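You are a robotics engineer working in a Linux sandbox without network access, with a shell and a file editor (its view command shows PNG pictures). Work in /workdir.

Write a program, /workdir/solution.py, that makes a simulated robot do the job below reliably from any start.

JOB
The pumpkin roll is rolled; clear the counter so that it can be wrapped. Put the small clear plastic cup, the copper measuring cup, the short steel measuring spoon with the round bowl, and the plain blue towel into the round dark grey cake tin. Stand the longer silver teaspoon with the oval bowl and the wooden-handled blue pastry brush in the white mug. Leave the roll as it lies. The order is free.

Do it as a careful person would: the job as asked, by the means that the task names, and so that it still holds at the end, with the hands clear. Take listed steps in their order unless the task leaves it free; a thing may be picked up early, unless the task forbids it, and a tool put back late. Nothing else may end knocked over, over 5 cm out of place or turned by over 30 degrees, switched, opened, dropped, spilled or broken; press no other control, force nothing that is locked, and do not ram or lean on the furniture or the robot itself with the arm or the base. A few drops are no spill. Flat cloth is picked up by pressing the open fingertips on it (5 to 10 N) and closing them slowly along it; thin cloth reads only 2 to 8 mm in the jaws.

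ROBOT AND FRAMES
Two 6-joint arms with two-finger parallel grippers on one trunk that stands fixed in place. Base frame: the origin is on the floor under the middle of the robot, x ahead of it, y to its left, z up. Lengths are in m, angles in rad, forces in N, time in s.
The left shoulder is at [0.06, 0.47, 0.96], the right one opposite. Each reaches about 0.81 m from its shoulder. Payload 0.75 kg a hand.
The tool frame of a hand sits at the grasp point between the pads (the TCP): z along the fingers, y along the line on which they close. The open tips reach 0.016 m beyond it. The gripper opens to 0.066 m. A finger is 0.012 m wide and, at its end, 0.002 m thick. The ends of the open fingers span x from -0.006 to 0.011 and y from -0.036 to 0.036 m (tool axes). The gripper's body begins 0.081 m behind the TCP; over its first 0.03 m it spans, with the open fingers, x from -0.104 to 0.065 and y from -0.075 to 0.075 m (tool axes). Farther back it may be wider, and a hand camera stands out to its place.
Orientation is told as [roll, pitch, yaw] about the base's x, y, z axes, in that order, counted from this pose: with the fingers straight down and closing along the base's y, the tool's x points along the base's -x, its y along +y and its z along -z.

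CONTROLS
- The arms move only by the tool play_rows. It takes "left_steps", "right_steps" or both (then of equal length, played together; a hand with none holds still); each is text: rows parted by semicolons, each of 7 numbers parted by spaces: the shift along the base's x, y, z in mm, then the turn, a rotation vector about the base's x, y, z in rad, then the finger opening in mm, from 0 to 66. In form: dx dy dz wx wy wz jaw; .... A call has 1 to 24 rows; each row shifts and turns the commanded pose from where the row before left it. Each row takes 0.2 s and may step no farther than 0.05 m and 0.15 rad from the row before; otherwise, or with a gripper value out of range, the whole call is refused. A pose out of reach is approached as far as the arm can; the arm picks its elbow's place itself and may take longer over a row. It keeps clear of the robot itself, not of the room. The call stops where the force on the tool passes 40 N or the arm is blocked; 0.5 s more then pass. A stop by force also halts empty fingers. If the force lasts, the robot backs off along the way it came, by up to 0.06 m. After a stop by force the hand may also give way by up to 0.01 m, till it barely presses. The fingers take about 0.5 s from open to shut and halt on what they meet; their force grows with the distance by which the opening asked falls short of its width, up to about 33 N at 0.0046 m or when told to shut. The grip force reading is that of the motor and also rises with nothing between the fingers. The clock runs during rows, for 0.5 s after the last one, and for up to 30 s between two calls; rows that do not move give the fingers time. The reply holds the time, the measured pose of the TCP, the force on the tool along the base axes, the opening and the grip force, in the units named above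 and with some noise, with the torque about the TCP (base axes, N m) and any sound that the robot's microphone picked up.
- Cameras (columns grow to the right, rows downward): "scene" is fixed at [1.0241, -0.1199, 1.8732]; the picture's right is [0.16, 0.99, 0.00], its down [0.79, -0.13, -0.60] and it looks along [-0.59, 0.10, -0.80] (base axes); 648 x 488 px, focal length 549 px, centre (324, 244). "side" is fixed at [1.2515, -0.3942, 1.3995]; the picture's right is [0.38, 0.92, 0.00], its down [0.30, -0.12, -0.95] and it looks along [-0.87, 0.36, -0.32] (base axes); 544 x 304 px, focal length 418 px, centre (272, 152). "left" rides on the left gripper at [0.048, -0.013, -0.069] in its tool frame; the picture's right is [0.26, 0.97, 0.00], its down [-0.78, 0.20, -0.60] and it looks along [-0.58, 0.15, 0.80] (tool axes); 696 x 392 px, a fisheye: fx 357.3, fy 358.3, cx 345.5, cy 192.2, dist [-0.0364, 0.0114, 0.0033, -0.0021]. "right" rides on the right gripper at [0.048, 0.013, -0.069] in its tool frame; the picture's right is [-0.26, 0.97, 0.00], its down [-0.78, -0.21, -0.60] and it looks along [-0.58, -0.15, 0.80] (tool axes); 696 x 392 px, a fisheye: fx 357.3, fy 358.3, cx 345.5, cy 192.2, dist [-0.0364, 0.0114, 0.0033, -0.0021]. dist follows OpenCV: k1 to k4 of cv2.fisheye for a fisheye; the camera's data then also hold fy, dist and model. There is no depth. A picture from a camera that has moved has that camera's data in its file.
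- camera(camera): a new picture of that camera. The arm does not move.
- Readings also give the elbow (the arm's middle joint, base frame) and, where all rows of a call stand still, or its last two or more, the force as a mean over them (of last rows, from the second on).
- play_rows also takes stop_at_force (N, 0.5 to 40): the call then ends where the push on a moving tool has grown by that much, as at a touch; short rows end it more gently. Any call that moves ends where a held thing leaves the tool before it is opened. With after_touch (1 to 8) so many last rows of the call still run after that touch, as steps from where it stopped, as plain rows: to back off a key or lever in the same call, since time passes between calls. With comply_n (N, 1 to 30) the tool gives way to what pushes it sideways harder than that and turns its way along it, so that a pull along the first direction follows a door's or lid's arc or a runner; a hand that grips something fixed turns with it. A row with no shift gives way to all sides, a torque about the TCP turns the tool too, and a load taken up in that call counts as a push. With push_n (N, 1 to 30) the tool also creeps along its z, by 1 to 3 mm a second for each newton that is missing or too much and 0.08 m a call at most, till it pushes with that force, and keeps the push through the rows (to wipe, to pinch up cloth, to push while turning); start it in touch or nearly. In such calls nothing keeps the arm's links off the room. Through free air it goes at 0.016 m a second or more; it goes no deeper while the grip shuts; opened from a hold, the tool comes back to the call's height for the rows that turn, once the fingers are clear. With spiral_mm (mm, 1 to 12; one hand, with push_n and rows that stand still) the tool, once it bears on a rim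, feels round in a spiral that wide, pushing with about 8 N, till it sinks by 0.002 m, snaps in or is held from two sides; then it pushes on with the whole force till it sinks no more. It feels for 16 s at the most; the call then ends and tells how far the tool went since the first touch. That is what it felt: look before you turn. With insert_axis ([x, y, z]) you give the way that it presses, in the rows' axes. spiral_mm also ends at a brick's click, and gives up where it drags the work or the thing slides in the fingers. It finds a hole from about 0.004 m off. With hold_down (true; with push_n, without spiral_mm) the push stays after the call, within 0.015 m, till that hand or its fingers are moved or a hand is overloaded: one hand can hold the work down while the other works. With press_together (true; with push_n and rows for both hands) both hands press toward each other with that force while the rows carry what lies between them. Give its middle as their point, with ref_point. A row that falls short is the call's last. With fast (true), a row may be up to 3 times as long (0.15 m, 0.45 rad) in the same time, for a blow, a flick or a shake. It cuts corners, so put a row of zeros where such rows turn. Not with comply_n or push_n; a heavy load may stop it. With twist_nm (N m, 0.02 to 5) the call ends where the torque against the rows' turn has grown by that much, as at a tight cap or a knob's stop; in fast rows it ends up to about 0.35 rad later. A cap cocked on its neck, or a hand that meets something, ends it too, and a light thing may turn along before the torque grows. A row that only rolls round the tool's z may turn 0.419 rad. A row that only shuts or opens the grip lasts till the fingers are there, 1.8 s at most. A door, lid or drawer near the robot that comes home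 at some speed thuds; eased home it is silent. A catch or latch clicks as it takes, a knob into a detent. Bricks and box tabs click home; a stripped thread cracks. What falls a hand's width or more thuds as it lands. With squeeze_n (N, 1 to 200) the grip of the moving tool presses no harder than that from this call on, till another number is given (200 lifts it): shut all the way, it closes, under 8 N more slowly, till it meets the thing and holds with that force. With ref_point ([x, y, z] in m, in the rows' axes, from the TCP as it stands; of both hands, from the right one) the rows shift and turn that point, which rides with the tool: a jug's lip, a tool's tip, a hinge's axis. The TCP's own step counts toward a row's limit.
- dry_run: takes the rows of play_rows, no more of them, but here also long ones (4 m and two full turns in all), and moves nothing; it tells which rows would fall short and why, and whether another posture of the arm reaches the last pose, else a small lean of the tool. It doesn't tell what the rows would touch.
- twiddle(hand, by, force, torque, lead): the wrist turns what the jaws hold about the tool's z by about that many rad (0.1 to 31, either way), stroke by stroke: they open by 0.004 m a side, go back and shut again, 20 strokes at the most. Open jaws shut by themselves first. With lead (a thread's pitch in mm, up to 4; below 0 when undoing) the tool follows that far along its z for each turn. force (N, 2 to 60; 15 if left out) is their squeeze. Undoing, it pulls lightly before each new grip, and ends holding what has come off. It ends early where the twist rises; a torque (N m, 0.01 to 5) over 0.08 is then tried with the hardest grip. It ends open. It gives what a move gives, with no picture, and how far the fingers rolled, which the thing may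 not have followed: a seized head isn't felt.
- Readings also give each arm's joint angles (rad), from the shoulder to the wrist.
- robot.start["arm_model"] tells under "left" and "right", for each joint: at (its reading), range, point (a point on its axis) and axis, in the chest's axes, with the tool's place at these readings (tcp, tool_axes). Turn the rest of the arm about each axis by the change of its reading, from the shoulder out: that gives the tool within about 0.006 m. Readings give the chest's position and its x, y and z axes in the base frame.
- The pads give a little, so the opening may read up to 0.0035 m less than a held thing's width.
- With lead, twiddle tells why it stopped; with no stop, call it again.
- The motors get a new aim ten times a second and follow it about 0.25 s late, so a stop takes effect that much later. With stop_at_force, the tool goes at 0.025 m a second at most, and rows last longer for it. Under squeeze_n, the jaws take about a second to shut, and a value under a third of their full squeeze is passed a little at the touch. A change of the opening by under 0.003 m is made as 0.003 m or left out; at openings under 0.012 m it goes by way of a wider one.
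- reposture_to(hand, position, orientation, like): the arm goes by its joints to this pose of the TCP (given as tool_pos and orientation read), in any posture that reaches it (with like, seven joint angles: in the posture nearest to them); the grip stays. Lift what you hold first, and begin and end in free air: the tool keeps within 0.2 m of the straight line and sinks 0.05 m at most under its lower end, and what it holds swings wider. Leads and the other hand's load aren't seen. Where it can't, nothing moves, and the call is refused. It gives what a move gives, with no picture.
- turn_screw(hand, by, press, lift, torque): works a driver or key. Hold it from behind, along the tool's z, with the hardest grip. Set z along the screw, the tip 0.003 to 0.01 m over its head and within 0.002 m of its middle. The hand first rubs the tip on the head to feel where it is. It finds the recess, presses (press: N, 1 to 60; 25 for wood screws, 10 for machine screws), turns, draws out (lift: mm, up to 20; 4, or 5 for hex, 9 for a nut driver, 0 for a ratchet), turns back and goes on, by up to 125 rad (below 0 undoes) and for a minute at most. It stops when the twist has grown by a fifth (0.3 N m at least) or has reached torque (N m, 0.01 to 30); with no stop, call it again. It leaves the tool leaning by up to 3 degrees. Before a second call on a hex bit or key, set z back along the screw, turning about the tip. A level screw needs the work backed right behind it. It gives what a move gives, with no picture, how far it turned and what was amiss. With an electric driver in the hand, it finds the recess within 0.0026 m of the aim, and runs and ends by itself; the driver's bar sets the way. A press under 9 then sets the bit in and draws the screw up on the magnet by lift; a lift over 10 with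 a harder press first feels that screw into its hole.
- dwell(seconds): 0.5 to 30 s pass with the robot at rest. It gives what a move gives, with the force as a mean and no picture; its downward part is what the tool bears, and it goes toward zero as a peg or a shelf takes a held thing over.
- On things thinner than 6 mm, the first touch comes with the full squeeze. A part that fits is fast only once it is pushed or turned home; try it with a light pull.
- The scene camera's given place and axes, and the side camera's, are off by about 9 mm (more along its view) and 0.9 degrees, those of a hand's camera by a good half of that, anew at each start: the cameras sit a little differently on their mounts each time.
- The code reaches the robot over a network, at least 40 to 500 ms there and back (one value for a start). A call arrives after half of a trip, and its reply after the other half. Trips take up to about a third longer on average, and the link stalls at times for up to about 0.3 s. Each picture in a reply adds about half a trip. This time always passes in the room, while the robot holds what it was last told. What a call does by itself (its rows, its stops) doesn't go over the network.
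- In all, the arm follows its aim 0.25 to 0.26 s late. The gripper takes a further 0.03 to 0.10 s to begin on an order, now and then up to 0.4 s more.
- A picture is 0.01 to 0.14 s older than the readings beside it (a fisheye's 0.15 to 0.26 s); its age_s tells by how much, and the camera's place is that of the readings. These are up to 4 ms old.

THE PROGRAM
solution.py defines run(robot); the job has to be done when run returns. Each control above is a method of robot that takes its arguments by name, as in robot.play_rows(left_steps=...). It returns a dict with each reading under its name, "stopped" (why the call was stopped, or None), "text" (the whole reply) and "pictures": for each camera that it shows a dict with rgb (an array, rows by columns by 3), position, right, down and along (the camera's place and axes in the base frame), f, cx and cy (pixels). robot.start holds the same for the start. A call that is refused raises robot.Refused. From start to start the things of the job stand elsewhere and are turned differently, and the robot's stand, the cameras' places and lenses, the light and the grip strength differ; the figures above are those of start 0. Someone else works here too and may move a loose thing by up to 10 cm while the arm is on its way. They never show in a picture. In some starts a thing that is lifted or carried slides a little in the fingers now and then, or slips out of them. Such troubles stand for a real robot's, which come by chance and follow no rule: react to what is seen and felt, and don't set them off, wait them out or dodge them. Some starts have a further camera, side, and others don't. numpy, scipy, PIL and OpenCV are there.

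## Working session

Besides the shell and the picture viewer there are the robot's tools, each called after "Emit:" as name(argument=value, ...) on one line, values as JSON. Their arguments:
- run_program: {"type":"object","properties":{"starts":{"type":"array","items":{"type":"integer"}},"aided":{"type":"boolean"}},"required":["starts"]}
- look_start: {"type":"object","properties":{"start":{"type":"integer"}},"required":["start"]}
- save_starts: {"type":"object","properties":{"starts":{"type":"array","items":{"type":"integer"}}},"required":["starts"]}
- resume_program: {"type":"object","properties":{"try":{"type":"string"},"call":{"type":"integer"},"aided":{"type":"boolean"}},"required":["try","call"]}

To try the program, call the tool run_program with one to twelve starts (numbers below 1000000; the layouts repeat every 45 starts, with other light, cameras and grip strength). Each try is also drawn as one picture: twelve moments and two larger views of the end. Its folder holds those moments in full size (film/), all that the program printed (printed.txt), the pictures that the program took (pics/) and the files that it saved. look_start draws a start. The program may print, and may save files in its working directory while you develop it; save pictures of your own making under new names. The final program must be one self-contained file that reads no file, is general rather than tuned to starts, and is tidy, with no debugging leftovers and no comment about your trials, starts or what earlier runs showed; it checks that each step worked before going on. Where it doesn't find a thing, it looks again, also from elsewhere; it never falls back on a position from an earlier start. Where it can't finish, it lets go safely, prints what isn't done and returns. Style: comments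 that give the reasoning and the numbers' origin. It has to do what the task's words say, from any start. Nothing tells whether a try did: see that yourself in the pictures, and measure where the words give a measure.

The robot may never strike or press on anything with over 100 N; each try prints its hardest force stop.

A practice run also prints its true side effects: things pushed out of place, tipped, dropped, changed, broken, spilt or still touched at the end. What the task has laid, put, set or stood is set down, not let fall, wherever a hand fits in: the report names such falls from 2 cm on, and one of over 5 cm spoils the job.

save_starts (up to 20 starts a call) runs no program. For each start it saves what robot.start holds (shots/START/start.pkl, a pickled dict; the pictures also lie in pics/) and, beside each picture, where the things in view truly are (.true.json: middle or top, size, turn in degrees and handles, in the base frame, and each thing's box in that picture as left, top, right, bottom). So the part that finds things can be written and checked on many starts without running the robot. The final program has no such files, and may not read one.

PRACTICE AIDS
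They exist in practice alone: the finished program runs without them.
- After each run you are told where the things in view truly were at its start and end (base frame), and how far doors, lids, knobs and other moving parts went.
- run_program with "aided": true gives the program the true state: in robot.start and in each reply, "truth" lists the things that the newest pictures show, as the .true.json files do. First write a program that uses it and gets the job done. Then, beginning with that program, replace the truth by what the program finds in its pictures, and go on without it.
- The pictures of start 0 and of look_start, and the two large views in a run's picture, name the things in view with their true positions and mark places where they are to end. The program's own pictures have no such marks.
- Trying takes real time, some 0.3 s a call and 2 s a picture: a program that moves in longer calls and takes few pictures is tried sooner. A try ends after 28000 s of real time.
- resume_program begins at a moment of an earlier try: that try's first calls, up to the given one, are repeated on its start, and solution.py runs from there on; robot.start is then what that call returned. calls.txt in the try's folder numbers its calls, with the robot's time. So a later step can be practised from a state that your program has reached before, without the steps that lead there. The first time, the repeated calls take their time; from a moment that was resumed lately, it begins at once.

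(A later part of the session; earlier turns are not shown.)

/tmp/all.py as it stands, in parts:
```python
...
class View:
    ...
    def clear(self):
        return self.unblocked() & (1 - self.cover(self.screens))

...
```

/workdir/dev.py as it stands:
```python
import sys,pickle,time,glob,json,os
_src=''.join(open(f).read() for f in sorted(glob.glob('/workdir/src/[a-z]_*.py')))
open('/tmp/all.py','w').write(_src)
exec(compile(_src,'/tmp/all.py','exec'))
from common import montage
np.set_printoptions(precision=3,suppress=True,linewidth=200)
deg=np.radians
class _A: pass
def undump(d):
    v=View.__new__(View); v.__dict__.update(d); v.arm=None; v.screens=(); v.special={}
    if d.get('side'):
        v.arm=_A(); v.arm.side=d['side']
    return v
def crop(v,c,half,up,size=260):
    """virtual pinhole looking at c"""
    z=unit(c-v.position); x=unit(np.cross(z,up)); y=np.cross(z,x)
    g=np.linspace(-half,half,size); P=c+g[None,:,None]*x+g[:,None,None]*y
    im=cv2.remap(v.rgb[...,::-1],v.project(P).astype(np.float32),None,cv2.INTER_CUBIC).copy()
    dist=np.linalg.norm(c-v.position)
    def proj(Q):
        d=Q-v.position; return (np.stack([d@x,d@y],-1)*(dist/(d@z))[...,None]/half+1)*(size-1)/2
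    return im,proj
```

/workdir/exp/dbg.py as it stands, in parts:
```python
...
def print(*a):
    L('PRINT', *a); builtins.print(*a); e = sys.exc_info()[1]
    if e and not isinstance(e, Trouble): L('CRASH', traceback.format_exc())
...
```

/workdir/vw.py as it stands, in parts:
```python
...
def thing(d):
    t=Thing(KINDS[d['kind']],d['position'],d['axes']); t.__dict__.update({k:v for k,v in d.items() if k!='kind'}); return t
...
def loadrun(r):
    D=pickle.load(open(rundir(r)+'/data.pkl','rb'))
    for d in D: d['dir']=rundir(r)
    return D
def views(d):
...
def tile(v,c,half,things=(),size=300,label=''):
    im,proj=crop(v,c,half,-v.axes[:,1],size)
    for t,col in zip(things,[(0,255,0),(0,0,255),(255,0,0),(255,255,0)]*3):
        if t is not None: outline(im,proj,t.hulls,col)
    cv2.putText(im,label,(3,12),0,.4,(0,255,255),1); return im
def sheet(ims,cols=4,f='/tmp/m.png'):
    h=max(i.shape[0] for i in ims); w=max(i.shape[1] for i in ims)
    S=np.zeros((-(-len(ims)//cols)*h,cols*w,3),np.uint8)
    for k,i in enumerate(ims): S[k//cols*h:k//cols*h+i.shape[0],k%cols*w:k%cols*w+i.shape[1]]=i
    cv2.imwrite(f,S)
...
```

```bash
cd /workdir; cat src/g_see*
```

```text
# ---------------------------------------------------------------- finding things

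def ramp(value, zero, one):
    return np.clip((value - zero) / (one - zero), 0, 1)


def shades(view):
    """Pictures of warmth (log of red over blue), light (log of brightness) and redness. The first
    two are taken relative to the counter nearby, which cancels exposure, colour cast and glare."""
    rgb = blur(view.rgb.astype(np.float32), 0.7) + 4
    both = np.dstack([np.log(rgb[..., 0] / rgb[..., 2]), np.log(rgb.mean(-1))])
    small = cv2.resize(both, None, fx=.25, fy=.25)
    # Most of what is bright and beige below the camera is counter; glare only makes it paler.
    below = view.rays(4 * np.dstack(np.indices(small.shape[:2])[::-1])) @ view.axes[2] < -0.4
    beige = below & (view.clear[::4, ::4] > 0) & (np.abs(small[..., 0] - 0.65) < 0.45)
    beige = np.vstack([small[beige], (0.43, 5.0)])
    counter = np.float32(np.percentile(beige[beige[:, 1] > np.percentile(beige[:, 1], 90) - 0.4], 60, 0))
    small, local = small - counter, np.zeros_like(small)
    for _ in range(3):
        alike = (np.abs(small - local) < (0.07, 0.3)).all(-1).astype(np.float32)
        local = blur(small * alike[..., None], 4) / (blur(alike, 4)[..., None] + 0.03)
    warmth, light = cv2.split(both - counter - cv2.resize(local, rgb.shape[1::-1]))
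    return warmth, light, ramp(rgb[..., 1] ** 2 / rgb[..., 0] / rgb[..., 2], 0.8, 0.6)


def pale(warmth, least=-0.035, full=-0.1):
    """Cooler than the counter, but not blue. In warm light, what mirrors it is hardly cooler."""
    return ramp(warmth, least, full) * ramp(warmth, -0.6, -0.42)


# Measured warmth and light: clear cup -0.22, 0; mug -0.24, -0.15; steel -0.22, -0.3;
# tin -0.29, -0.8; brush under -0.55; towel -1, -0.3; wood 0.27, -0.1; copper 0.5, -0.35;
# floor 0.35, -1; the robot's grey trunk -0.5 to -0.3.
COLOURS = {
    'blue': lambda warmth, light, red: ramp(warmth, -0.42, -0.6),
    'cloth': lambda warmth, light, red: ramp(warmth, -0.55, -0.75),
    'grey': lambda warmth, light, red: pale(warmth) * ramp(light, -0.45, -0.2),
    'steel': lambda warmth, light, red: pale(warmth) * ramp(blur(light, 2), -1.2, -0.7),
    'pale': lambda warmth, light, red: pale(warmth, -0.04, -0.2),
    'white': lambda warmth, light, red: pale(warmth, -0.04, -0.2) * ramp(light, -0.9, -0.5),
    'dark': lambda warmth, light, red: pale(warmth, 0, -0.12) * ramp(light, 0, -0.35),
    'wood': lambda warmth, light, red: ramp(warmth, 0.07, 0.22) * ramp(light, -0.6, -0.35),
    'copper': lambda warmth, light, red: ramp(warmth, 0.15, 0.42) * ramp(light, -1.1, -0.75) * (1 - red),
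    'floor': lambda warmth, light, red: ramp(light, -0.3, -0.6) * (1 - red),
    'bare': lambda warmth, light, red: ramp(np.abs(warmth), 0.16, 0.08) * ramp(blur(light, 2), -0.8, -0.5)}


class Patch:
    """A view redrawn as a plain camera would see it that looks straight at `centre`.

    Each colour is less its mean within `soft`, so that its sum over a silhouette is the contrast
    along the silhouette's edge.
    """

    def __init__(self, view, centre, half, cell, soft, kind, others):
        self.eye, self.soft = view.position, soft / cell
        distance, along = np.linalg.norm(centre - self.eye), unit(centre - self.eye)
        right = unit(np.cross(view.axes[:, 1], along))
        self.axes = np.array([right, np.cross(along, right), along]).T
        self.focal, self.middle = distance / cell, int(half / cell)
        steps = np.arange(-self.middle, self.middle + 1) * cell
        pixels = view.project(centre + steps[:, None] * right + steps[:, None, None] * self.axes[:, 1])
        pixels = pixels.astype(np.float32)
        self.clear = sample(view.clear, pixels)
        for hull in (hull for thing in others for hull in thing.hulls):
            if ((hull - self.eye) @ along).min() > 0.01:
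                fill_hull(self.clear, self.project(hull), 0)
        self.clear = cv2.erode(self.clear, np.ones((3, 3))).astype(np.float32)
        self.contrast = {}
        for colour in kind.colours:
            image = sample(view.colour(colour), pixels)
            self.contrast[colour] = (image - masked_blur(image, self.clear, self.soft)) * self.clear
        # A pixel that covers 1.5 mm of the thing counts half as much as a fine one.
        self.weight = 1 / (1 + (distance / view.focal[0] / 0.0015) ** 2)

    def project(self, points):
        p = (points - self.eye) @ self.axes
        return p[..., :2] / p[..., 2:] * self.focal + self.middle

    def match(self, thing, shifts):
        """The contrast along the thing's edge for each shift, and what it would be at best in
        the part that can be seen and in all of it."""
        moves = self.project(thing.middle + shifts) - self.project(thing.middle)
        pad, found, best = int(np.abs(moves).max()) + 2, 0, np.zeros(2)
        for colour, hulls in thing.kind.colours.items():
            outlines = [self.project(thing.world(hull)) for hull in hulls]
            corners = np.clip(np.vstack(outlines), pad, 2 * self.middle - pad - 1).astype(int)
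            (left, top), (right, bottom) = corners.min(0), corners.max(0) + 2
            shape = np.zeros((bottom - top, right - left), np.float32)
            for outline in outlines:
                fill_hull(shape, outline - (left, top))
            sums = cv2.matchTemplate(self.contrast[colour][top - pad:bottom + pad, left - pad:right + pad],
                                     shape, cv2.TM_CCORR)
            found += sample(sums, (moves + pad).astype(np.float32)[None])[0]
            edge = shape * (1 - cv2.GaussianBlur(shape, (0, 0), self.soft, borderType=cv2.BORDER_CONSTANT))
            best += (edge * self.clear[top:bottom, left:right]).sum(), edge.sum()
        return self.weight * found, self.weight * best


def fit(poses, shifts, views, others, cell):
    """Of these poses of a thing, each with each shift, the one that the views bear out best.

    Its `score` is 1 for a perfect edge; `seen` is how many whole, sharp views' worth tell of it.
    """
    kind, corners = poses[0].kind, np.vstack([pose.world(pose.kind.cloud[:12]) for pose in poses])
    centre = (corners.min(0) + corners.max(0)) / 2
    half = 1.2 * np.linalg.norm(corners - centre, axis=1).max() + np.abs(shifts).max() + 0.015
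    patches = [Patch(view, centre, half, cell, 0.004, kind, others) for view in views]
    best, most = None, -np.inf
    for pose in poses:
        found, (visible, whole) = (sum(terms) for terms in zip(*(p.match(pose, shifts) for p in patches)))
        whole /= sum(patch.weight for patch in patches)
        # A stretch of edge speaks for the pose if it has more than a fifth of the full contrast.
        if found.max() - 0.2 * visible > most:
            best, most = pose.shifted(shifts[found.argmax()]), found.max() - 0.2 * visible
            best.score, best.seen = found.max() / (visible + 0.15 * whole), visible / whole
    return best


def plane(first, second, reach, step):
    """Shifts along two directions."""
    steps = np.arange(-reach, reach + step / 2, step)
    return np.stack(combinations(steps, steps), -1) @ np.array([first, second])


def showing(views, spot, count=4):
    """The views that show this spot best. Under 20 degrees of elevation they are of no use: the
    room is then behind a thing, and its walls mirror the counter."""
    around = spot + plane(*np.eye(3)[:2], 0.02, 0.01)
    worth = [visibility(view, view.clear, around).mean() * ramp(unit(view.position - spot)[2], 0.35, 1)
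             / (1 + (np.linalg.norm(view.position - spot) / view.focal[0] / 0.0015) ** 2)
             for view in views]
    return [views[i] for i in np.argsort(worth)[::-1][:count] if worth[i] > 0.02]


def refit(thing, views, others):
    """A lying thing's pose from a guess that is good to a few millimetres; None if out of sight."""
    views = showing(views, thing.cloud.mean(0))
    if not views:
        return None
    turns = np.arange(-5, 6) * 0.002 / thing.kind.radius * thing.kind.handled
    poses = [Thing.lying(thing.kind, thing.middle, thing.yaw + turn, thing.rest, thing.level)
             for turn in np.unique(turns)]
    return fit(poses, plane(*np.eye(3)[:2], 0.006, 0.0005), views, others, 0.001)


def glints(view):
    """A picture of what is rougher than the grain of the view's clear part, as polished steel is."""
    light = view.shades[1]
    rough = cv2.morphologyEx(blur(np.abs(light - blur(light, 1.2)), 1), cv2.MORPH_CLOSE, np.ones((9, 9)))
    return ramp(rough - np.percentile(rough[view.clear > 0], 30), 0.01, 0.05)


def against_tin(view, tin):
    """What shows through the tin's mouth. Against its dark, smooth floor grey is whatever is
    lighter, copper whatever is warmer, and steel whatever glints."""
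    (warmth, light, _), view = view.shades, copy.copy(view)
    view.clear = view.clear & view.cover([tin.world(circle(TIN_RIM - TOP, TIN_INSIDE))])
    if view.clear.any():
        copper = ramp(warmth, -0.1, 0.2)
        lighter = ramp(light - np.percentile(light[view.clear > 0], 70), 0, 0.35)
        view.special = {'grey': lighter * pale(warmth), 'copper': copper, 'steel': glints(view) * (1 - copper)}
    return view


def changes(before, after, mug):
    """The later of two views from one place, with its colours standing for what has changed.
    Polished steel has no colour of its own in the air or in the mug, but it does show this way."""
    ratio = np.log(blur(np.float32(after.rgb), 0.8) + 15) - np.log(blur(np.float32(before.rgb), 0.8) + 15)
    # Exposure and shadows change broadly, and the median over 80 pixels takes that out.
    broad = cv2.medianBlur(np.uint8(np.clip(ratio[::4, ::4] * 100 + 128, 0, 255)), 21)
    ratio -= cv2.resize(np.float32(broad) / 100 - 1.28, ratio.shape[1::-1])
    view = copy.copy(after)
    changed, warmth = ramp(np.abs(ratio).max(-1), 0.05, 0.25), after.shades[0]
    view.special = {'steel': changed, 'wood': changed * ramp(warmth, -0.15, 0.05),
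                    'blue': changed * ramp(warmth, -0.2, -0.4)}
    wall = after.cover(mug.hulls[:1]) & (1 - after.cover(mug.hulls[1:2]))
    view.clear = before.clear & after.clear & (1 - wall)
    return view


def fit_held(held, tcp, axes, views):
    """Where a utensil in the fingers truly is: it can only have slid and turned between the pads.
    It may also have been taken far off the meant place, if it was moved at the last moment."""
    poses = [held.carried(tcp, axes @ about(1, turn)) for turn in sorted(np.arange(-0.6, 0.61, 0.015), key=abs)]
    best = fit(poses[:1], np.zeros((1, 3)), views, (), 0.001)
    near = fit(poses, plane(axes[:, 0], axes[:, 2], 0.015, 0.001), views, (), 0.001)
    far = fit(poses[:9], plane(best.axes[:, 0], best.axes[:, 2] / 10, 0.09, 0.003), views, (), 0.002)
    for other in near, far:
        # A true fit scores about 0.4. The less there is to see, the more a chance fit can gain.
        if other.score > 0.25 and (other.score - best.score) * other.seen > 0.06:
            best = other
    return best


def fit_standing(released, mug, views):
    """The pose of a utensil that was let go in the mug; None if it is not seen there. Its handle
    tips and swings until it rests on the rim or on the other utensil; its foot seldom slides."""
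    kind, rim = released.kind, np.r_[mug.middle[:2], MUG_RIM]
    foot, lean = np.r_[released.foot[:2], MUG_FLOOR], np.arctan2(*released.axes[1::-1, 0])
    for swings, slides in (np.arange(-2, 2.05, 0.1), [0]), (np.arange(-3, 3.2, 0.15), [-.028, -.014, .014]):
        choices = combinations(lean + swings, slides, (.018, .031), np.arange(6) * np.pi / 3)
        poses = [Thing(kind, *standing(kind, foot + slide * heading(way), rim + top * heading(way), spin))
                 for way, slide, top, spin in zip(*choices)]
        best = fit(poses, plane(*np.eye(3)[:2], 0.007, 0.001), views, (), 0.001)
        if best.score > 0.1:        # half of what a true fit scores
            return best
    return None


def refit_standing(kind, mug, views):
    """How a spoon stands in the mug, from close views into it and whatever way it may have been
    pushed. The mug's rim looks as rough as steel, so it is left out, and so is its outside."""
    rim, views = np.r_[mug.middle[:2], MUG_RIM], [copy.copy(view) for view in views]
    for view in views:
        view.special = {'steel': glints(view)}
        outside = view.cover([rim + circle(0, MUG_INSIDE + 0.006), mug.hulls[0]])
        view.clear = view.clear & (1 - outside + view.cover([rim + circle(0, MUG_INSIDE - 0.002)]))
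    feet = np.vstack([circle(0, 0.01, count=5), circle(0, 0.023, count=12)]) + (*rim[:2], MUG_FLOOR)
    poses = [Thing(kind, *standing(kind, foot, rim + 0.031 * heading(way), way + spin))
             for foot in feet for way in np.arange(0, 2 * np.pi, 0.2) for spin in (0, np.pi / 2, np.pi)]
    return fit(poses, plane(*np.eye(3)[:2], 0.005, 0.001), views, (), 0.001)


def colour_map(colour, views, others, grid, height):
    """How well the views agree on this colour at this height, and their weight, as maps."""
    total = weights = 0
    for view in views:
        clear = view.clear & (1 - view.cover(hull for thing in others for hull in thing.hulls))
        pixels = grid.pixels(view, height)
        weight = sample(clear, pixels) / (1 + (grid.footprint(view, height) / 0.0015) ** 2)
        total, weights = total + weight * sample(view.colour(colour), pixels), weights + weight
    return (total / (weights + 1e-3)).astype(np.float32), weights


def search(kind, views, others, level=TOP, near=None, radius=0.14, most=8):
    """The likeliest places of a thing where the arms can reach, and within `radius` of `near`."""
    grid = Grid(*(WORK_AREA if near is None else (near - 0.14, near + 0.14)), 0.002)
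    colour, (head, *_) = kind.parts[0]
    size = np.ptp(head, axis=0)
    image, weights = colour_map(colour, views, others, grid, level + max(size[2] / 2, size[2] - 0.015))
    # Blobs as large as the thing's bowl or head.
    sigma, mask = size[:2].mean() / 3 / grid.cell, (weights > 0.05).astype(np.float32)
    blobs = (blur(image * mask, sigma) - masked_blur(image, mask, 2 * sigma) * blur(mask, sigma))
    blobs *= blur((weights / (weights + 0.2)).astype(np.float32), sigma)
    blobs *= np.min([apart(grid.points(), shoulder) for shoulder in SHOULDER.values()], 0) < 0.85
    if near is not None:
        blobs *= apart(grid.points(), near) < radius
    peaks = np.argwhere((blobs == cv2.dilate(blobs, np.ones((11, 11)))) & (blobs > 0.02))
    yaws = np.arange(0, 2 * np.pi if kind.handled else 0.01, min(0.014 / kind.radius, 0.3))
    found = []
    for spot in grid.at(peaks[np.argsort(-blobs[tuple(peaks.T)])[:most]]):
        poses = [Thing.lying(kind, spot, yaw, rest, level)
                 for rest in range(len(kind.rests)) for yaw in yaws]
        shown = showing(views, poses[0].middle)
        if shown:
            rough = fit(poses, plane(*np.eye(3)[:2], 0.004 + size[0] / 4, 0.002), shown, others, 0.002)
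            found.append(refit(rough, views, others) or rough)
    return sorted(found, key=lambda thing: -thing.score)


def find_towel(views, others, height=TOP):
    """Points on the largest blue patch at this height, one for each 4 square millimetres; None if
    it is too small. Even crumpled the towel covers twice the 20 cm2 of the brush's head."""
    grid = Grid(*WORK_AREA, 0.002)
    image, weights = colour_map('cloth', views, others, grid, height + 0.004)
    blue = cv2.morphologyEx(np.uint8((image > 0.45) & (weights > 0.03)), cv2.MORPH_OPEN, np.ones((5, 5)))
    _, labels = cv2.connectedComponents(blue)
    sizes = np.bincount(labels.ravel(), blue.ravel()) * grid.cell ** 2
    return grid.at(np.argwhere(labels == sizes.argmax()), height) if sizes.max() > 0.004 else None


def towel_lies(towel, views, others):
    """Whether what the views show of these points is still blue; a shift of 25 mm bares a seventh."""
    grid = Grid(towel.min(0) - 0.01, towel.max(0) + 0.01, 0.002)
    image, weights = colour_map('cloth', views, others, grid, TOP + 0.004)
    cells = tuple(np.round(grid.index(towel)).astype(int).T)
    return (image[cells] < 0.4)[weights[cells] > 0.03].sum() <= (weights[cells] > 0.03).sum() / 7


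COUNTER = Grid((0.2, -0.9), (1.0, 1.0), 0.008)


def bare_counter(views):
    return colour_map('bare', views, (), COUNTER, TOP)[0] > 0.6


def find_slab(views):
    """The map of the counter's extent. Colour does not tell it from a floor that shines, but only
    at its height do the speckles of different views coincide."""
    grid = Grid(*WORK_AREA)
    total, power, count = sum(np.float32([band, band ** 2, mask])
                              for band, mask in (speckles(view, grid) for view in views))
    agreement = blur(total ** 2 - power, 8) / (blur((count - 1) * power, 8) + 1)
    # It is about 0.5 on the counter and 0 elsewhere. Closing fills in what lies under things.
    slab = np.uint8(sample(agreement, np.float32(grid.index(COUNTER.points())[..., ::-1])) > 0.2)
    slab = cv2.morphologyEx(slab, cv2.MORPH_OPEN, np.ones((3, 3)))
    slab = cv2.morphologyEx(slab, cv2.MORPH_CLOSE, cv2.getStructuringElement(cv2.MORPH_ELLIPSE, (13, 13)))
    return cv2.erode(slab, np.ones((3, 3))) > 0        # the blur has widened it by a cell


def clutter(views, slab, known):
    """A field around whatever stands on the counter besides these clouds: all space above it
    through which no camera sees bare counter or, beyond its edge, the dark floor."""
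    # The edge is taken to run straight on where too little of it has been seen.
    seen = np.flatnonzero(slab.sum(0) > 15)
    edge = COUNTER.at(np.c_[slab.argmax(0)[seen], seen])

    def beyond(points):
        return points[..., 0] < np.interp(points[..., 1], edge[:, 1], edge[:, 0])

    backdrops = []
    for view in views:
        rays = view.rays(2 * np.dstack(np.indices(view.clear[::2, ::2].shape)[::-1])) @ view.axes.T
        floor = beyond(view.position + rays * (TOP - view.position[2]) / np.minimum(rays[..., 2:], -0.01))
        floor = cv2.resize(np.float32(floor), view.clear.shape[::-1])
        backdrops.append(view.clear & (blur(view.colour('bare') + floor * view.colour('floor'), 2) > 0.7))
    vacant = np.zeros(COUNTER.shape, np.uint8)
    for cloud in known:
        fill_hull(vacant, COUNTER.index(cloud)[:, ::-1])
    vacant = (cv2.dilate(vacant, np.ones((5, 5))) > 0) | (COUNTER.points()[..., 0] < 0.3)
    heights = np.zeros(COUNTER.shape)
    for height in np.arange(0.01, 0.4, 0.01):
        points = COUNTER.points(TOP + height)
        # A polished base mirrors the counter and passes for bare, so only from 50 mm on must
        # there be something below.
        taken = ~vacant if height < 0.055 else (heights > height - 0.015) & ~(beyond(points) & (height > 0.085))
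        for view, backdrop in zip(views, backdrops):
            taken &= visibility(view, backdrop, points) == 0
        # What is under 24 mm across is a groove or a speck, and what is over twice as high as
        # wide is a blind spot of the cameras.
        across = 1 + 2 * max(1, int(height / 4 / COUNTER.cell))
        heights[cv2.morphologyEx(np.uint8(taken), cv2.MORPH_OPEN, np.ones((across, across))) > 0] = height
    return Field(np.vstack([COUNTER.at(np.argwhere(heights >= height), TOP + height)
                            for height in np.unique(heights)[1:]]), COUNTER.cell, 0.008)
```

```bash
cd /workdir; grep -n "teaspoon\|PRINT" runs/040_start127/out.txt | head -50 | cut -c1-230; cat exp/dbg.py | head -150; cat t_re2.py
```

```text
6:[ 50   95s]   search 15 teaspoon [357.   41.5 914.5] yaw 38 rest 0 sc 0.55 seen 2.28 ['0.38', '0.20'] TRUE@50 [397.  71. 917.] {'yaw': -142.0, 'tilt': 0} 3s
56:[146  298s] === stow teaspoon
57:[146  298s] locate teaspoon
58:[153  311s]   search 3 teaspoon [356.   41.5 914.5] yaw 37 rest 0 sc 0.56 seen 2.05 ['0.26', '0.14'] TRUE@153 [397.  71. 917.] {'yaw': -142.0, 'tilt': 0} 1s
61:[155  319s] relay 4.5 ('left', 'tilt 38 roll 0 cost 0.8 open 27', 'teaspoon [443.4  94.1 914.5] yaw -128 rest 0') 17s
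69:[173  370s] === stow teaspoon
70:[173  370s] locate teaspoon
71:[181  384s]   search 3 teaspoon [441.4  91.6 914.5] yaw 230 rest 0 sc 0.60 seen 1.75 ['0.28', '0.16'] TRUE@181 [415.  56. 917.] {'yaw': 51.0, 'tilt': 0} 1s
81:[197  418s]   in hand teaspoon [ 646.4 -210.3 1045.3] sc 0.15 seen 0.25 shift [ 0. -0.  0.] turn [-0.  0.  0.] TRUE@197 [ 654. -207. 1093.] {'yaw': -169.0, 'tilt': 82} 0s
85:[205  430s] PRINT the teaspoon is not seen in the mug
87:[206  434s] === stow teaspoon
88:[206  434s] locate teaspoon
89:[209  441s]   search 1 teaspoon [816.  186.5 914.5] yaw 102 rest 0 sc 0.21 seen 0.40 ['0.15', '0.14'] TRUE@209 [ 664. -208.  984.] {'yaw': -168.0, 'tilt': 76} 1s
90:[217  455s]   search 3 teaspoon [ 548.1 -241.   914.5] yaw 121 rest 0 sc 0.15 seen 0.36 ['0.11', '0.11'] TRUE@217 [ 663. -215.  984.] {'yaw': 169.0, 'tilt': 76} 2s
91:[243  518s]   search 7 teaspoon [816.  188.  914.5] yaw 102 rest 0 sc 0.21 seen 0.40 ['0.21', '0.20'] TRUE@243 [ 663. -215.  984.] {'yaw': 169.0, 'tilt': 76} 2s
92:[243  518s] PRINT the teaspoon was not found
93:[243  518s] === stow teaspoon
94:[243  518s] locate teaspoon
95:[244  518s]   search 1 teaspoon [816.  186.5 914.5] yaw 102 rest 0 sc 0.21 seen 0.40 ['0.15', '0.14'] TRUE@244 [ 663. -215.  984.] {'yaw': 169.0, 'tilt': 76} 1s
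96:[269  577s]   search 7 teaspoon [816.  186.5 914.5] yaw 102 rest 0 sc 0.21 seen 0.40 ['0.20', '0.20'] TRUE@269 [ 663. -215.  984.] {'yaw': 169.0, 'tilt': 76} 2s
97:[269  577s] PRINT the teaspoon was not found
120:[317  668s]   search 1 teaspoon [815.5 188.5 914.5] yaw 102 rest 0 sc 0.21 seen 0.40 ['0.15', '0.14'] TRUE@317 [ 664. -215.  984.] {'yaw': 171.0, 'tilt': 76} 1s
123:[317  668s]   search 1 teaspoon [815.5 188.5 914.5] yaw 102 rest 0 sc 0.21 seen 0.40 ['0.15', '0.14'] TRUE@317 [ 664. -215.  984.] {'yaw': 171.0, 'tilt': 76} 1s
125:[324  684s]   search 3 teaspoon [ 760.5 -269.   914.5] yaw 309 rest 0 sc 0.27 seen 0.34 ['0.20', '0.19'] TRUE@324 [ 664. -215.  984.] {'yaw': 171.0, 'tilt': 76} 2s
126:[324  684s] === stow teaspoon
127:[324  684s] locate teaspoon
128:[326  694s]   search 1 teaspoon [816.  186.5 914.5] yaw 102 rest 0 sc 0.21 seen 0.40 ['0.15', '0.15'] TRUE@326 [ 664. -215.  984.] {'yaw': 171.0, 'tilt': 76} 1s
129:[350  749s]   search 7 teaspoon [ 745.  -452.   914.5] yaw 277 rest 0 sc 0.21 seen 1.26 ['0.21', '0.19'] TRUE@350 [ 664. -215.  984.] {'yaw': 171.0, 'tilt': 76} 3s
130:[357  763s]   search 3 teaspoon [ 242.  -316.   914.5] yaw 97 rest 0 sc 0.14 seen 1.40 ['0.10', '0.08'] TRUE@357 [ 664. -215.  984.] {'yaw': 171.0, 'tilt': 76} 2s
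131:[357  763s] PRINT the teaspoon was not found
136:[359  770s]   search 1 teaspoon [ 816.  -392.5  915.5] yaw 272 rest 1 sc 0.21 seen 0.21 ['0.21', '0.15'] TRUE@359 [ 664. -215.  984.] {'yaw': 171.0, 'tilt': 76} 1s
139:[359  770s]   search 1 teaspoon [ 816.  -392.5  915.5] yaw 272 rest 1 sc 0.21 seen 0.21 ['0.21', '0.15'] TRUE@359 [ 664. -215.  984.] {'yaw': 171.0, 'tilt': 76} 1s
141:[366  786s]   search 3 teaspoon [ 761.5 -272.5  914.5] yaw 314 rest 0 sc 0.25 seen 0.42 ['0.20', '0.20'] TRUE@366 [ 664. -215.  984.] {'yaw': 171.0, 'tilt': 76} 3s
142:[366  786s] === stow teaspoon
143:[366  786s] locate teaspoon
144:[368  797s]   search 1 teaspoon [816.  186.5 914.5] yaw 102 rest 0 sc 0.21 seen 0.40 ['0.15', '0.14'] TRUE@368 [ 664. -215.  984.] {'yaw': 171.0, 'tilt': 76} 1s
145:[392  852s]   search 7 teaspoon [ 744.5 -450.5  914.5] yaw 278 rest 0 sc 0.21 seen 1.28 ['0.21', '0.19'] TRUE@392 [ 664. -215.  984.] {'yaw': 171.0, 'tilt': 76} 3s
146:[399  866s]   search 3 teaspoon [ 243.5 -320.   914.5] yaw 98 rest 0 sc 0.15 seen 1.39 ['0.10', '0.08'] TRUE@399 [ 664. -215.  984.] {'yaw': 171.0, 'tilt': 76} 2s
147:[399  866s] PRINT the teaspoon was not found
152:[401  874s]   search 1 teaspoon [816.  186.5 914.5] yaw 102 rest 0 sc 0.21 seen 0.40 ['0.15', '0.15'] TRUE@401 [ 664. -215.  984.] {'yaw': 171.0, 'tilt': 76} 1s
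155:[401  874s]   search 1 teaspoon [816.  186.5 914.5] yaw 102 rest 0 sc 0.21 seen 0.40 ['0.15', '0.15'] TRUE@401 [ 664. -215.  984.] {'yaw': 171.0, 'tilt': 76} 1s
157:[408  890s]   search 3 teaspoon [ 760.5 -271.5  914.5] yaw 311 rest 0 sc 0.27 seen 0.38 ['0.20', '0.20'] TRUE@408 [ 664. -215.  984.] {'yaw': 171.0, 'tilt': 76} 2s
169:[442  968s] PRINT Not put away: teaspoon


# ================= development logging (not part of the final program)
import pickle, time, sys, traceback, builtins
np.set_printoptions(precision=1, suppress=True, linewidth=220)
_out = open('out.txt', 'w'); _S = dict(t=0, n=0, truth={}, pics=0, job=None); _D = []
_NAMES = {'clear cup': 'small clear cup', 'copper cup': 'copper measuring cup', 'measuring spoon': 'steel measuring spoon'}
def L(*a): builtins.print('[%3d %4.0fs]' % (_S['n'], _S['t']), *a, file=_out, flush=True)
def print(*a):
    L('PRINT', *a); builtins.print(*a); e = sys.exc_info()[1]
    if e and not isinstance(e, Trouble): L('CRASH', traceback.format_exc())
class _Abort(BaseException): pass
class _Robot:
    def __init__(s, r): s.r = r; s.start = r.start; s.Refused = r.Refused; s.note(r.start)
    def note(s, r):
        _S['t'] = r.get('time', _S['t'])
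        for t in r.get('truth', []): _S['truth'][t['name']] = dict(t, n=_S['n'])
        if r.get('stopped'): L('STOPPED', r['stopped'], r['text'][:300].replace('\n', ' '))
        for k in r:
            if 'sound' in k or 'hear' in k: L('SOUND', r[k])
    def __getattr__(s, k):
        def f(**a):
            if _S['pics'] > 170: raise _Abort()
            r = getattr(s.r, k)(**a); _S['n'] += 1; _S['pics'] += k == 'camera'; s.note(r); return r
        return f
def _d(v): return dict(focal=v.focal, centre=v.centre, dist=v.dist, position=v.position, axes=v.axes, side=v.arm and v.arm.side, clear=np.packbits(v.clear), n=v.n, before=getattr(v, 'before', None))
def _t(t): return None if t is None else dict({k: x for k, x in vars(t).items() if k != 'kind'}, kind=t.kind.name)
def _dump(tag, views, **k):
    j = _S['job']; _D.append(dict(tag=tag, n=_S['n'], views=[_d(v) for v in views], things={k.name: _t(t) for k, t in j.things.items()}, stowed=[k.name for k in j.stowed], truth=dict(_S['truth']),
        arms={a.side: dict(pose=a.pose(a.q), opening=a.opening, held=_t(a.held), hulls=a.hulls()) for a in j.arms}, **k))
def _s(t):
    if t is None: return 'None'
    o = '%s %s' % (t.kind.name, t.middle * 1000)
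    if hasattr(t, 'yaw'): o += ' yaw %d rest %d' % (np.degrees(t.yaw), t.rest)
    if hasattr(t, 'score'): o += ' sc %.2f seen %.2f' % (t.score, t.seen)
    return o
def _truth(kind):
    t = _S['truth'].get(_NAMES.get(kind.name, kind.name))
    return '' if not t else 'TRUE@%d %s %s' % (t['n'], np.array(t['centre']) * 1000, {k: x for k, x in t.items() if k in ('yaw', 'top_z', 'tilt', 'tilt_deg')})
def _wrap(owner, name, after=None, before=None):
    f = getattr(owner, name) if owner else globals()[name]
    def g(*a, **k):
        if before: before(*a, **k)
        t0 = time.process_time(); r = f(*a, **k); _S['dt'] = time.process_time() - t0
        if after: after(r, *a, **k)
        return r
    if owner: setattr(owner, name, g)
    else: globals()[name] = g
def _g(g): return 'tilt %d roll %d cost %.1f open %d' % (np.degrees(np.arccos(-g.axes[2, 2])), np.degrees(np.arcsin(g.axes[2, 1])), g.cost, g.opening * 1000)
_wrap(View, '__init__', lambda r, v, *a: setattr(v, 'n', _S['pics']))
_wrap(None, 'calibrate', lambda r, arms, v: L('calibrate', r, len(v), '%.0fs' % _S['dt']))
_wrap(None, 'search', lambda r, kind, v, *a, **k: L('  search', len(v), '|'.join(_s(t) for t in r[:1]), ['%.2f' % t.score for t in r[1:3]], _truth(kind), '%.0fs' % _S['dt']))
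_wrap(Kitchen, 'survey', lambda r, s: _dump('survey', s.surveyed, slab=s.slab, errors=[a.errors for a in s.arms]))
_wrap(Kitchen, 'look', lambda r, *a, **k: _dump('look', r))
_wrap(Kitchen, 'locate', None, lambda s, kind: L('locate', kind.name))
_wrap(Job, 'stow', None, lambda s, kind, *a: (_S.update(depth=0), L('=== stow', kind.name)))
def _chk(s, views):
    L('  check', len(views), ' '.join('%s:%s' % (k.name[:5], 'x' if t is None else '%.2f/%.2f/%.0f' % (t.score, t.seen, 1000 * np.linalg.norm(t.middle - s.things[k].middle))) for k in s.things if k not in s.stowed and k not in s.lost for t in [refit(s.things[k], views, s.others(k))]))
    if len(views) < 3: _dump('check', views)
_wrap(Kitchen, 'check', None, _chk)
_wrap(None, 'relay_plan', lambda r, *a: L('relay %.1f' % r[0], r[1] and (r[1].side, _g(r[2]), _s(r[3])), '%.0fs' % _S['dt']), lambda *a: _S.update(depth=1))
_wrap(None, 'direct_plan', lambda r, arms, th, *a: _S.get('depth') or L('direct %.1f' % r[0], r[1] and (r[1].side, _g(r[2]), 'x %.3f' % ((r[2].point - th.position) @ th.axes[:, 0]), 'drop', _g(r[3])), '%.0fs' % _S['dt']))
_wrap(None, 'rake_plan', lambda r, arms, th, w, b, room: L('rake %.1f' % r[0], r[1] and (r[1].side, _g(r[2]), 'x %.3f' % ((r[2].point - b.position) @ b.axes[:, 0]), _g(r[3]), r[3].tcp * 1000, r[3].stroke * 1000), '%.0fs' % _S['dt']))
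_wrap(Job, 'put_back', None, lambda s, arm, g, th: L('  put back', th.kind.name, 'F', np.array(arm.reply[arm.side + '_force'])))
_wrap(Job, 'plan_drop', lambda r, s, arm, *a: L('  drop', _g(r), r.tcp * 1000, 'lean %d end 1' % np.degrees(np.arccos(abs((r.axes @ arm.held.axes)[2, 0])))))
_wrap(Job, 'reach', lambda r, s, arm, way: (L('  reach miss', r * 1000, 'turn', np.degrees(rotvec(arm.pose(arm.q)[1] @ way.axes.T)), 'F', np.array(arm.reply[arm.side + '_force'])), _S.get('snap') and not arm.held and _dump('reach', [s.picture(arm)])))
_wrap(Arm, 'set_jaw', lambda r, arm, o, **k: o == 0 and L('  shut opening %.1f grip %.1f' % (arm.opening * 1000, arm.reply[arm.side + '_grasp_force'])))
_wrap(Job, 'take', lambda r, s, arm, *a: (L('  lifted opening %.1f' % (arm.opening * 1000)), _S.get('snap') and _dump('lifted', [s.picture(arm, False)])))
_wrap(Job, 'open_hand', None, lambda s, arm, *o: L('  let go at opening %.1f' % (arm.opening * 1000)))
_wrap(Job, 'audit', None, lambda s: L('=== audit'))
_wrap(None, 'towel_lies', lambda r, *a: L('  towel lies', r))
def _rh(r, held, tcp, axes, views):
    h = r.seen_from(tcp, axes); L('  in hand', _s(r), 'shift', (h.position - held.position) * 1000, 'turn', np.degrees(rotvec(h.axes @ held.axes.T)), _truth(r.kind), '%.0fs' % _S['dt']); _dump('held', views, fit=_t(r))
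_wrap(None, 'fit_held', _rh)
_wrap(None, 'fit_standing', lambda r, rel, mug, views: (L('  standing', _s(r), r and r.cloud.mean(0) * 1000, _truth(rel.kind), '%.0fs' % _S['dt']), _dump('standing', views, fit=_t(r or rel))))
_wrap(None, 'changes', lambda r, a, b, mug: setattr(r, 'before', a.n))
_wrap(None, 'find_towel', lambda r, *a: L('  towel', None if r is None else (r.mean(0) * 1000, len(r) * .04), _S['truth'].get('plain tea towel', {}).get('centre')))
_wrap(Job, 'easiest', lambda r, s, arms, o, what: L('  ', what, r[0].side, _g(r[1]), r[1].tcp * 1000))
_wrap(Job, 'stow_towel', None, lambda s: L('=== towel'))
_wrap(Kitchen, '__init__', lambda r, s, *a: _S.update(job=s))
_wrap(None, 'refit_standing', lambda r, k, mug, v: (L('  refit standing', _s(r), r.cloud.mean(0) * 1000, _truth(k)), _dump('mug', v, fit=_t(r))))
_run = run
def run(robot):
    try: _run(_Robot(robot))
    except _Abort: print('too many pictures')
    L('done cpu %.0f' % time.process_time())
    pickle.dump(_D, open('data.pkl', 'wb'))
from vw import *
ims=[]; sel=sys.argv[1:]
for r in sorted(glob.glob('runs/0[34]*')):
    if not os.path.exists(r+'/data.pkl') or int(r[5:8])<38: continue
    D=loadrun(r[5:]+('' if len(glob.glob(r+'*'))==1 else '/.'))
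    for d in D:
        if d['tag']!='mug': continue
        V=views(d); ts=thing(d['things']['teaspoon']); m=thing(d['things']['mug']); c=np.array(d['truth']['teaspoon']['centre'])
        bb=lambda t:(t.cloud.min(0)+t.cloud.max(0))/2
        t0=time.time(); best=old=refit_standing(TEASPOON,m,V); dt=time.time()-t0
        print('%-14s %3d nv %d old off %2.0f sc %.2f | new off %2.0f dz %2.0f sc %.2f seen %.2f  %.0fs'%(r[5:],d['n'],len(V),1000*apart(bb(ts),c),old.score,1000*apart(bb(best),c),1000*(bb(best)-c)[2],best.score,best.seen,dt),flush=True)
        if not sel or r[5:] in sel: ims+=[tile(v,m.middle+(0,0,.04),.075,[best,ts],label='%s %d'%(r[5:],d['n'])) for v in V[:2]]
if ims: sheet(ims)
```

```bash
cd /workdir; cat vw.py; cat t_snag.py; sed -n 76,92p runs/040_start127/out.txt | cut -c1-200; O=1 python t_snag.py 040_start127 190 210
```

```text
from dev import *
KINDS={k.name:k for k in (TIN,MUG,BRUSH,COPPER_CUP,TEASPOON,MEASURING_SPOON,CLEAR_CUP)}
def thing(d):
    t=Thing(KINDS[d['kind']],d['position'],d['axes']); t.__dict__.update({k:v for k,v in d.items() if k!='kind'}); return t
def rundir(r): return glob.glob('/workdir/runs/%s*'%r)[0]
def loadrun(r):
    D=pickle.load(open(rundir(r)+'/data.pkl','rb'))
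    for d in D: d['dir']=rundir(r)
    return D
def views(d):
    out=[]
    for v in d['views']:
        v=dict(v)
        if 'rgb' not in v:
            v['rgb']=cv2.imread(sorted((f for f in glob.glob(d['dir']+'/pics/*.png') if '/000_' not in f),key=lambda f:int(f.split('/')[-1].split('_')[0]))[v['n']-1])[...,::-1].copy()
            v['clear']=np.unpackbits(v['clear']).reshape(v['rgb'].shape[:2])
        out.append(undump(v))
    return out
def held(d):
    for a in d['arms'].values():
        if a['held']: return thing(a['held']).carried(*a['pose'])
def outline(im,proj,hulls,col=(0,255,0)):
    m=np.zeros(im.shape[:2],np.uint8)
    for h in hulls: fill_hull(m,proj(h))
    cv2.drawContours(im,cv2.findContours(m,cv2.RETR_LIST,cv2.CHAIN_APPROX_NONE)[0],-1,col,1)
def tile(v,c,half,things=(),size=300,label=''):
    im,proj=crop(v,c,half,-v.axes[:,1],size)
    for t,col in zip(things,[(0,255,0),(0,0,255),(255,0,0),(255,255,0)]*3):
        if t is not None: outline(im,proj,t.hulls,col)
    cv2.putText(im,label,(3,12),0,.4,(0,255,255),1); return im
def sheet(ims,cols=4,f='/tmp/m.png'):
    h=max(i.shape[0] for i in ims); w=max(i.shape[1] for i in ims)
    S=np.zeros((-(-len(ims)//cols)*h,cols*w,3),np.uint8)
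    for k,i in enumerate(ims): S[k//cols*h:k//cols*h+i.shape[0],k%cols*w:k%cols*w+i.shape[1]]=i
    cv2.imwrite(f,S)
if __name__=='__main__':
    # vw.py RUN name half n1 n2 ...
    D=loadrun(sys.argv[1]); name=sys.argv[2]; half=float(sys.argv[3]); ims=[]
    for d in D:
        if str(d['n']) in sys.argv[4:]:
            h=held(d); ts=[thing(t) for k,t in d['things'].items() if k.startswith(name)]
            t=ts[0] if ts else h
            for v in views(d): ims.append(tile(v,t.cloud.mean(0),half,[] if os.environ.get('NO') else [t],label='%s %d %s'%(d['tag'],d['n'],v.side)))
    sheet(ims)
from vw import *
D=loadrun(sys.argv[1]); ims=[]
for d in D:
    if d['tag'] in('held','standing') and int(sys.argv[2])<=d['n']<=int(sys.argv[3]):
        T={k:thing(t) for k,t in d['things'].items()}; v=views(d)[0]; f=thing(d['fit'])
        ts=T.get('teaspoon',f); m=T['mug']
        print(d['n'],d['tag'],'mug',m.middle,'tea foot',(ts.foot-m.middle)[:2]*1000,'dir',ts.axes[:,0],'y',ts.axes[:,1],'| fit foot',(f.foot-m.middle)[:2]*1000,f.axes[:,0],f.axes[:,1], d['truth']['teaspoon']['centre'])
        ims.append(tile(v,m.middle+(0,0,.04),.075,[ts] if os.environ.get('O') else [],label='%s %d'%(d['tag'],d['n'])))
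sheet(ims)
[190  403s]   shut opening 7.2 grip 33.4
[193  408s]   lifted opening 7.2
[193  408s]   drop tilt 59 roll 2 cost 0.8 open 31 [ 644.9 -208.5 1034.2] lean 7 end 1
[195  415s]   check 1 cake :0.31/0.39/2 mug:0.31/0.27/3 pastr:0.26/0.29/4
[195  415s]   drop tilt 59 roll 1 cost 0.8 open 31 [ 645.6 -209.5 1034.2] lean 7 end 1
[197  418s]   in hand teaspoon [ 646.4 -210.3 1045.3] sc 0.15 seen 0.25 shift [ 0. -0.  0.] turn [-0.  0.  0.] TRUE@197 [ 654. -207. 1093.] {'yaw': -169.0, 'tilt': 82} 0s
[201  425s]   reach miss [-0.  -1.  -0.8] turn [ 0.2  0.1 -0.4] F [-1.1  0.1  3.2]
[201  425s]   let go at opening 7.2
[205  430s]   standing None None TRUE@205 [ 664. -208.  984.] {'yaw': -168.0, 'tilt': 76} 2s
[205  430s] PRINT the teaspoon is not seen in the mug
[205  430s]   let go at opening 26.8
[206  434s] === stow teaspoon
[206  434s] locate teaspoon
[209  441s]   search 1 teaspoon [816.  186.5 914.5] yaw 102 rest 0 sc 0.21 seen 0.40 ['0.15', '0.14'] TRUE@209 [ 664. -208.  984.] {'yaw': -168.0, 'tilt': 76} 1s
[217  455s]   search 3 teaspoon [ 548.1 -241.   914.5] yaw 121 rest 0 sc 0.15 seen 0.36 ['0.11', '0.11'] TRUE@217 [ 663. -215.  984.] {'yaw': 169.0, 'tilt': 76} 2s
[243  518s]   search 7 teaspoon [816.  188.  914.5] yaw 102 rest 0 sc 0.21 seen 0.40 ['0.21', '0.20'] TRUE@243 [ 663. -215.  984.] {'yaw': 169.0, 'tilt': 76} 2s
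[243  518s] PRINT the teaspoon was not found
197 held mug [ 0.634 -0.212  0.958] tea foot [10.171  1.016] dir [0.142 0.032 0.989] y [-0.084  0.996 -0.02 ] | fit foot [10.171  1.016] [0.142 0.032 0.989] [-0.084  0.996 -0.02 ] [0.654, -0.207, 1.093]
205 standing mug [ 0.634 -0.212  0.958] tea foot [-8.436 -4.59 ] dir [0.98  0.201 0.   ] y [-0.201  0.98   0.   ] | fit foot [11.766  0.098] [0.135 0.032 0.99 ] [-0.079  0.997 -0.021] [0.664, -0.208, 0.984]
```

View /tmp/m.png

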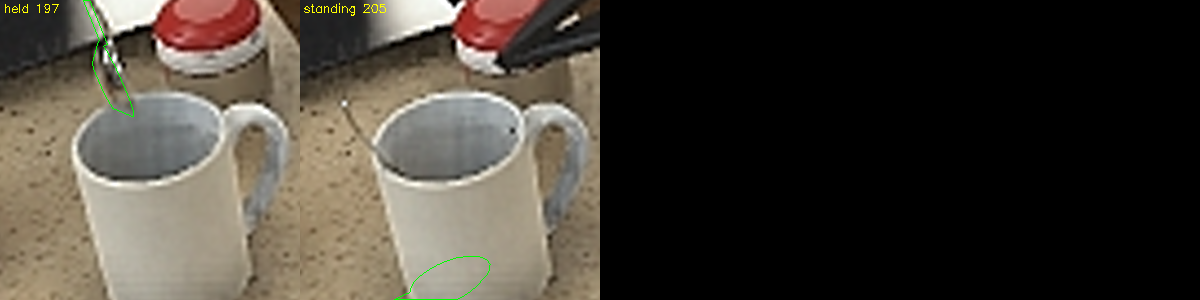

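```bash
cd /workdir; cat > /tmp/a.py <<'E'
import sys; sys.path.insert(0,'/workdir')
from vw import *
D=loadrun('040_start127'); ims=[]
for d in D:
    if d['tag'] in('held','standing') and d['n']<210:
        m=thing(d['things']['mug'])
        for v in views(d):
            print(d['tag'],d['n'],v.side,v.position, np.linalg.norm(v.position-m.middle))
            ims.append(tile(v,m.middle+(0,0,.04),.1,[],size=400,label='%s %d'%(d['tag'],d['n'])))
            v2=copy.copy(v); v2.rgb=v.rgb*v.clear[...,None]
            ims.append(tile(v2,m.middle+(0,0,.04),.1,[],size=400,label='%s %d'%(d['tag'],d['n'])))
sheet(ims,4,'/tmp/m2.png')
E
python /tmp/a.py
```

```text
held 197 None [0.806 0.686 1.663] 1.154460188328885
standing 205 None [0.806 0.686 1.663] 1.154460188328885
```

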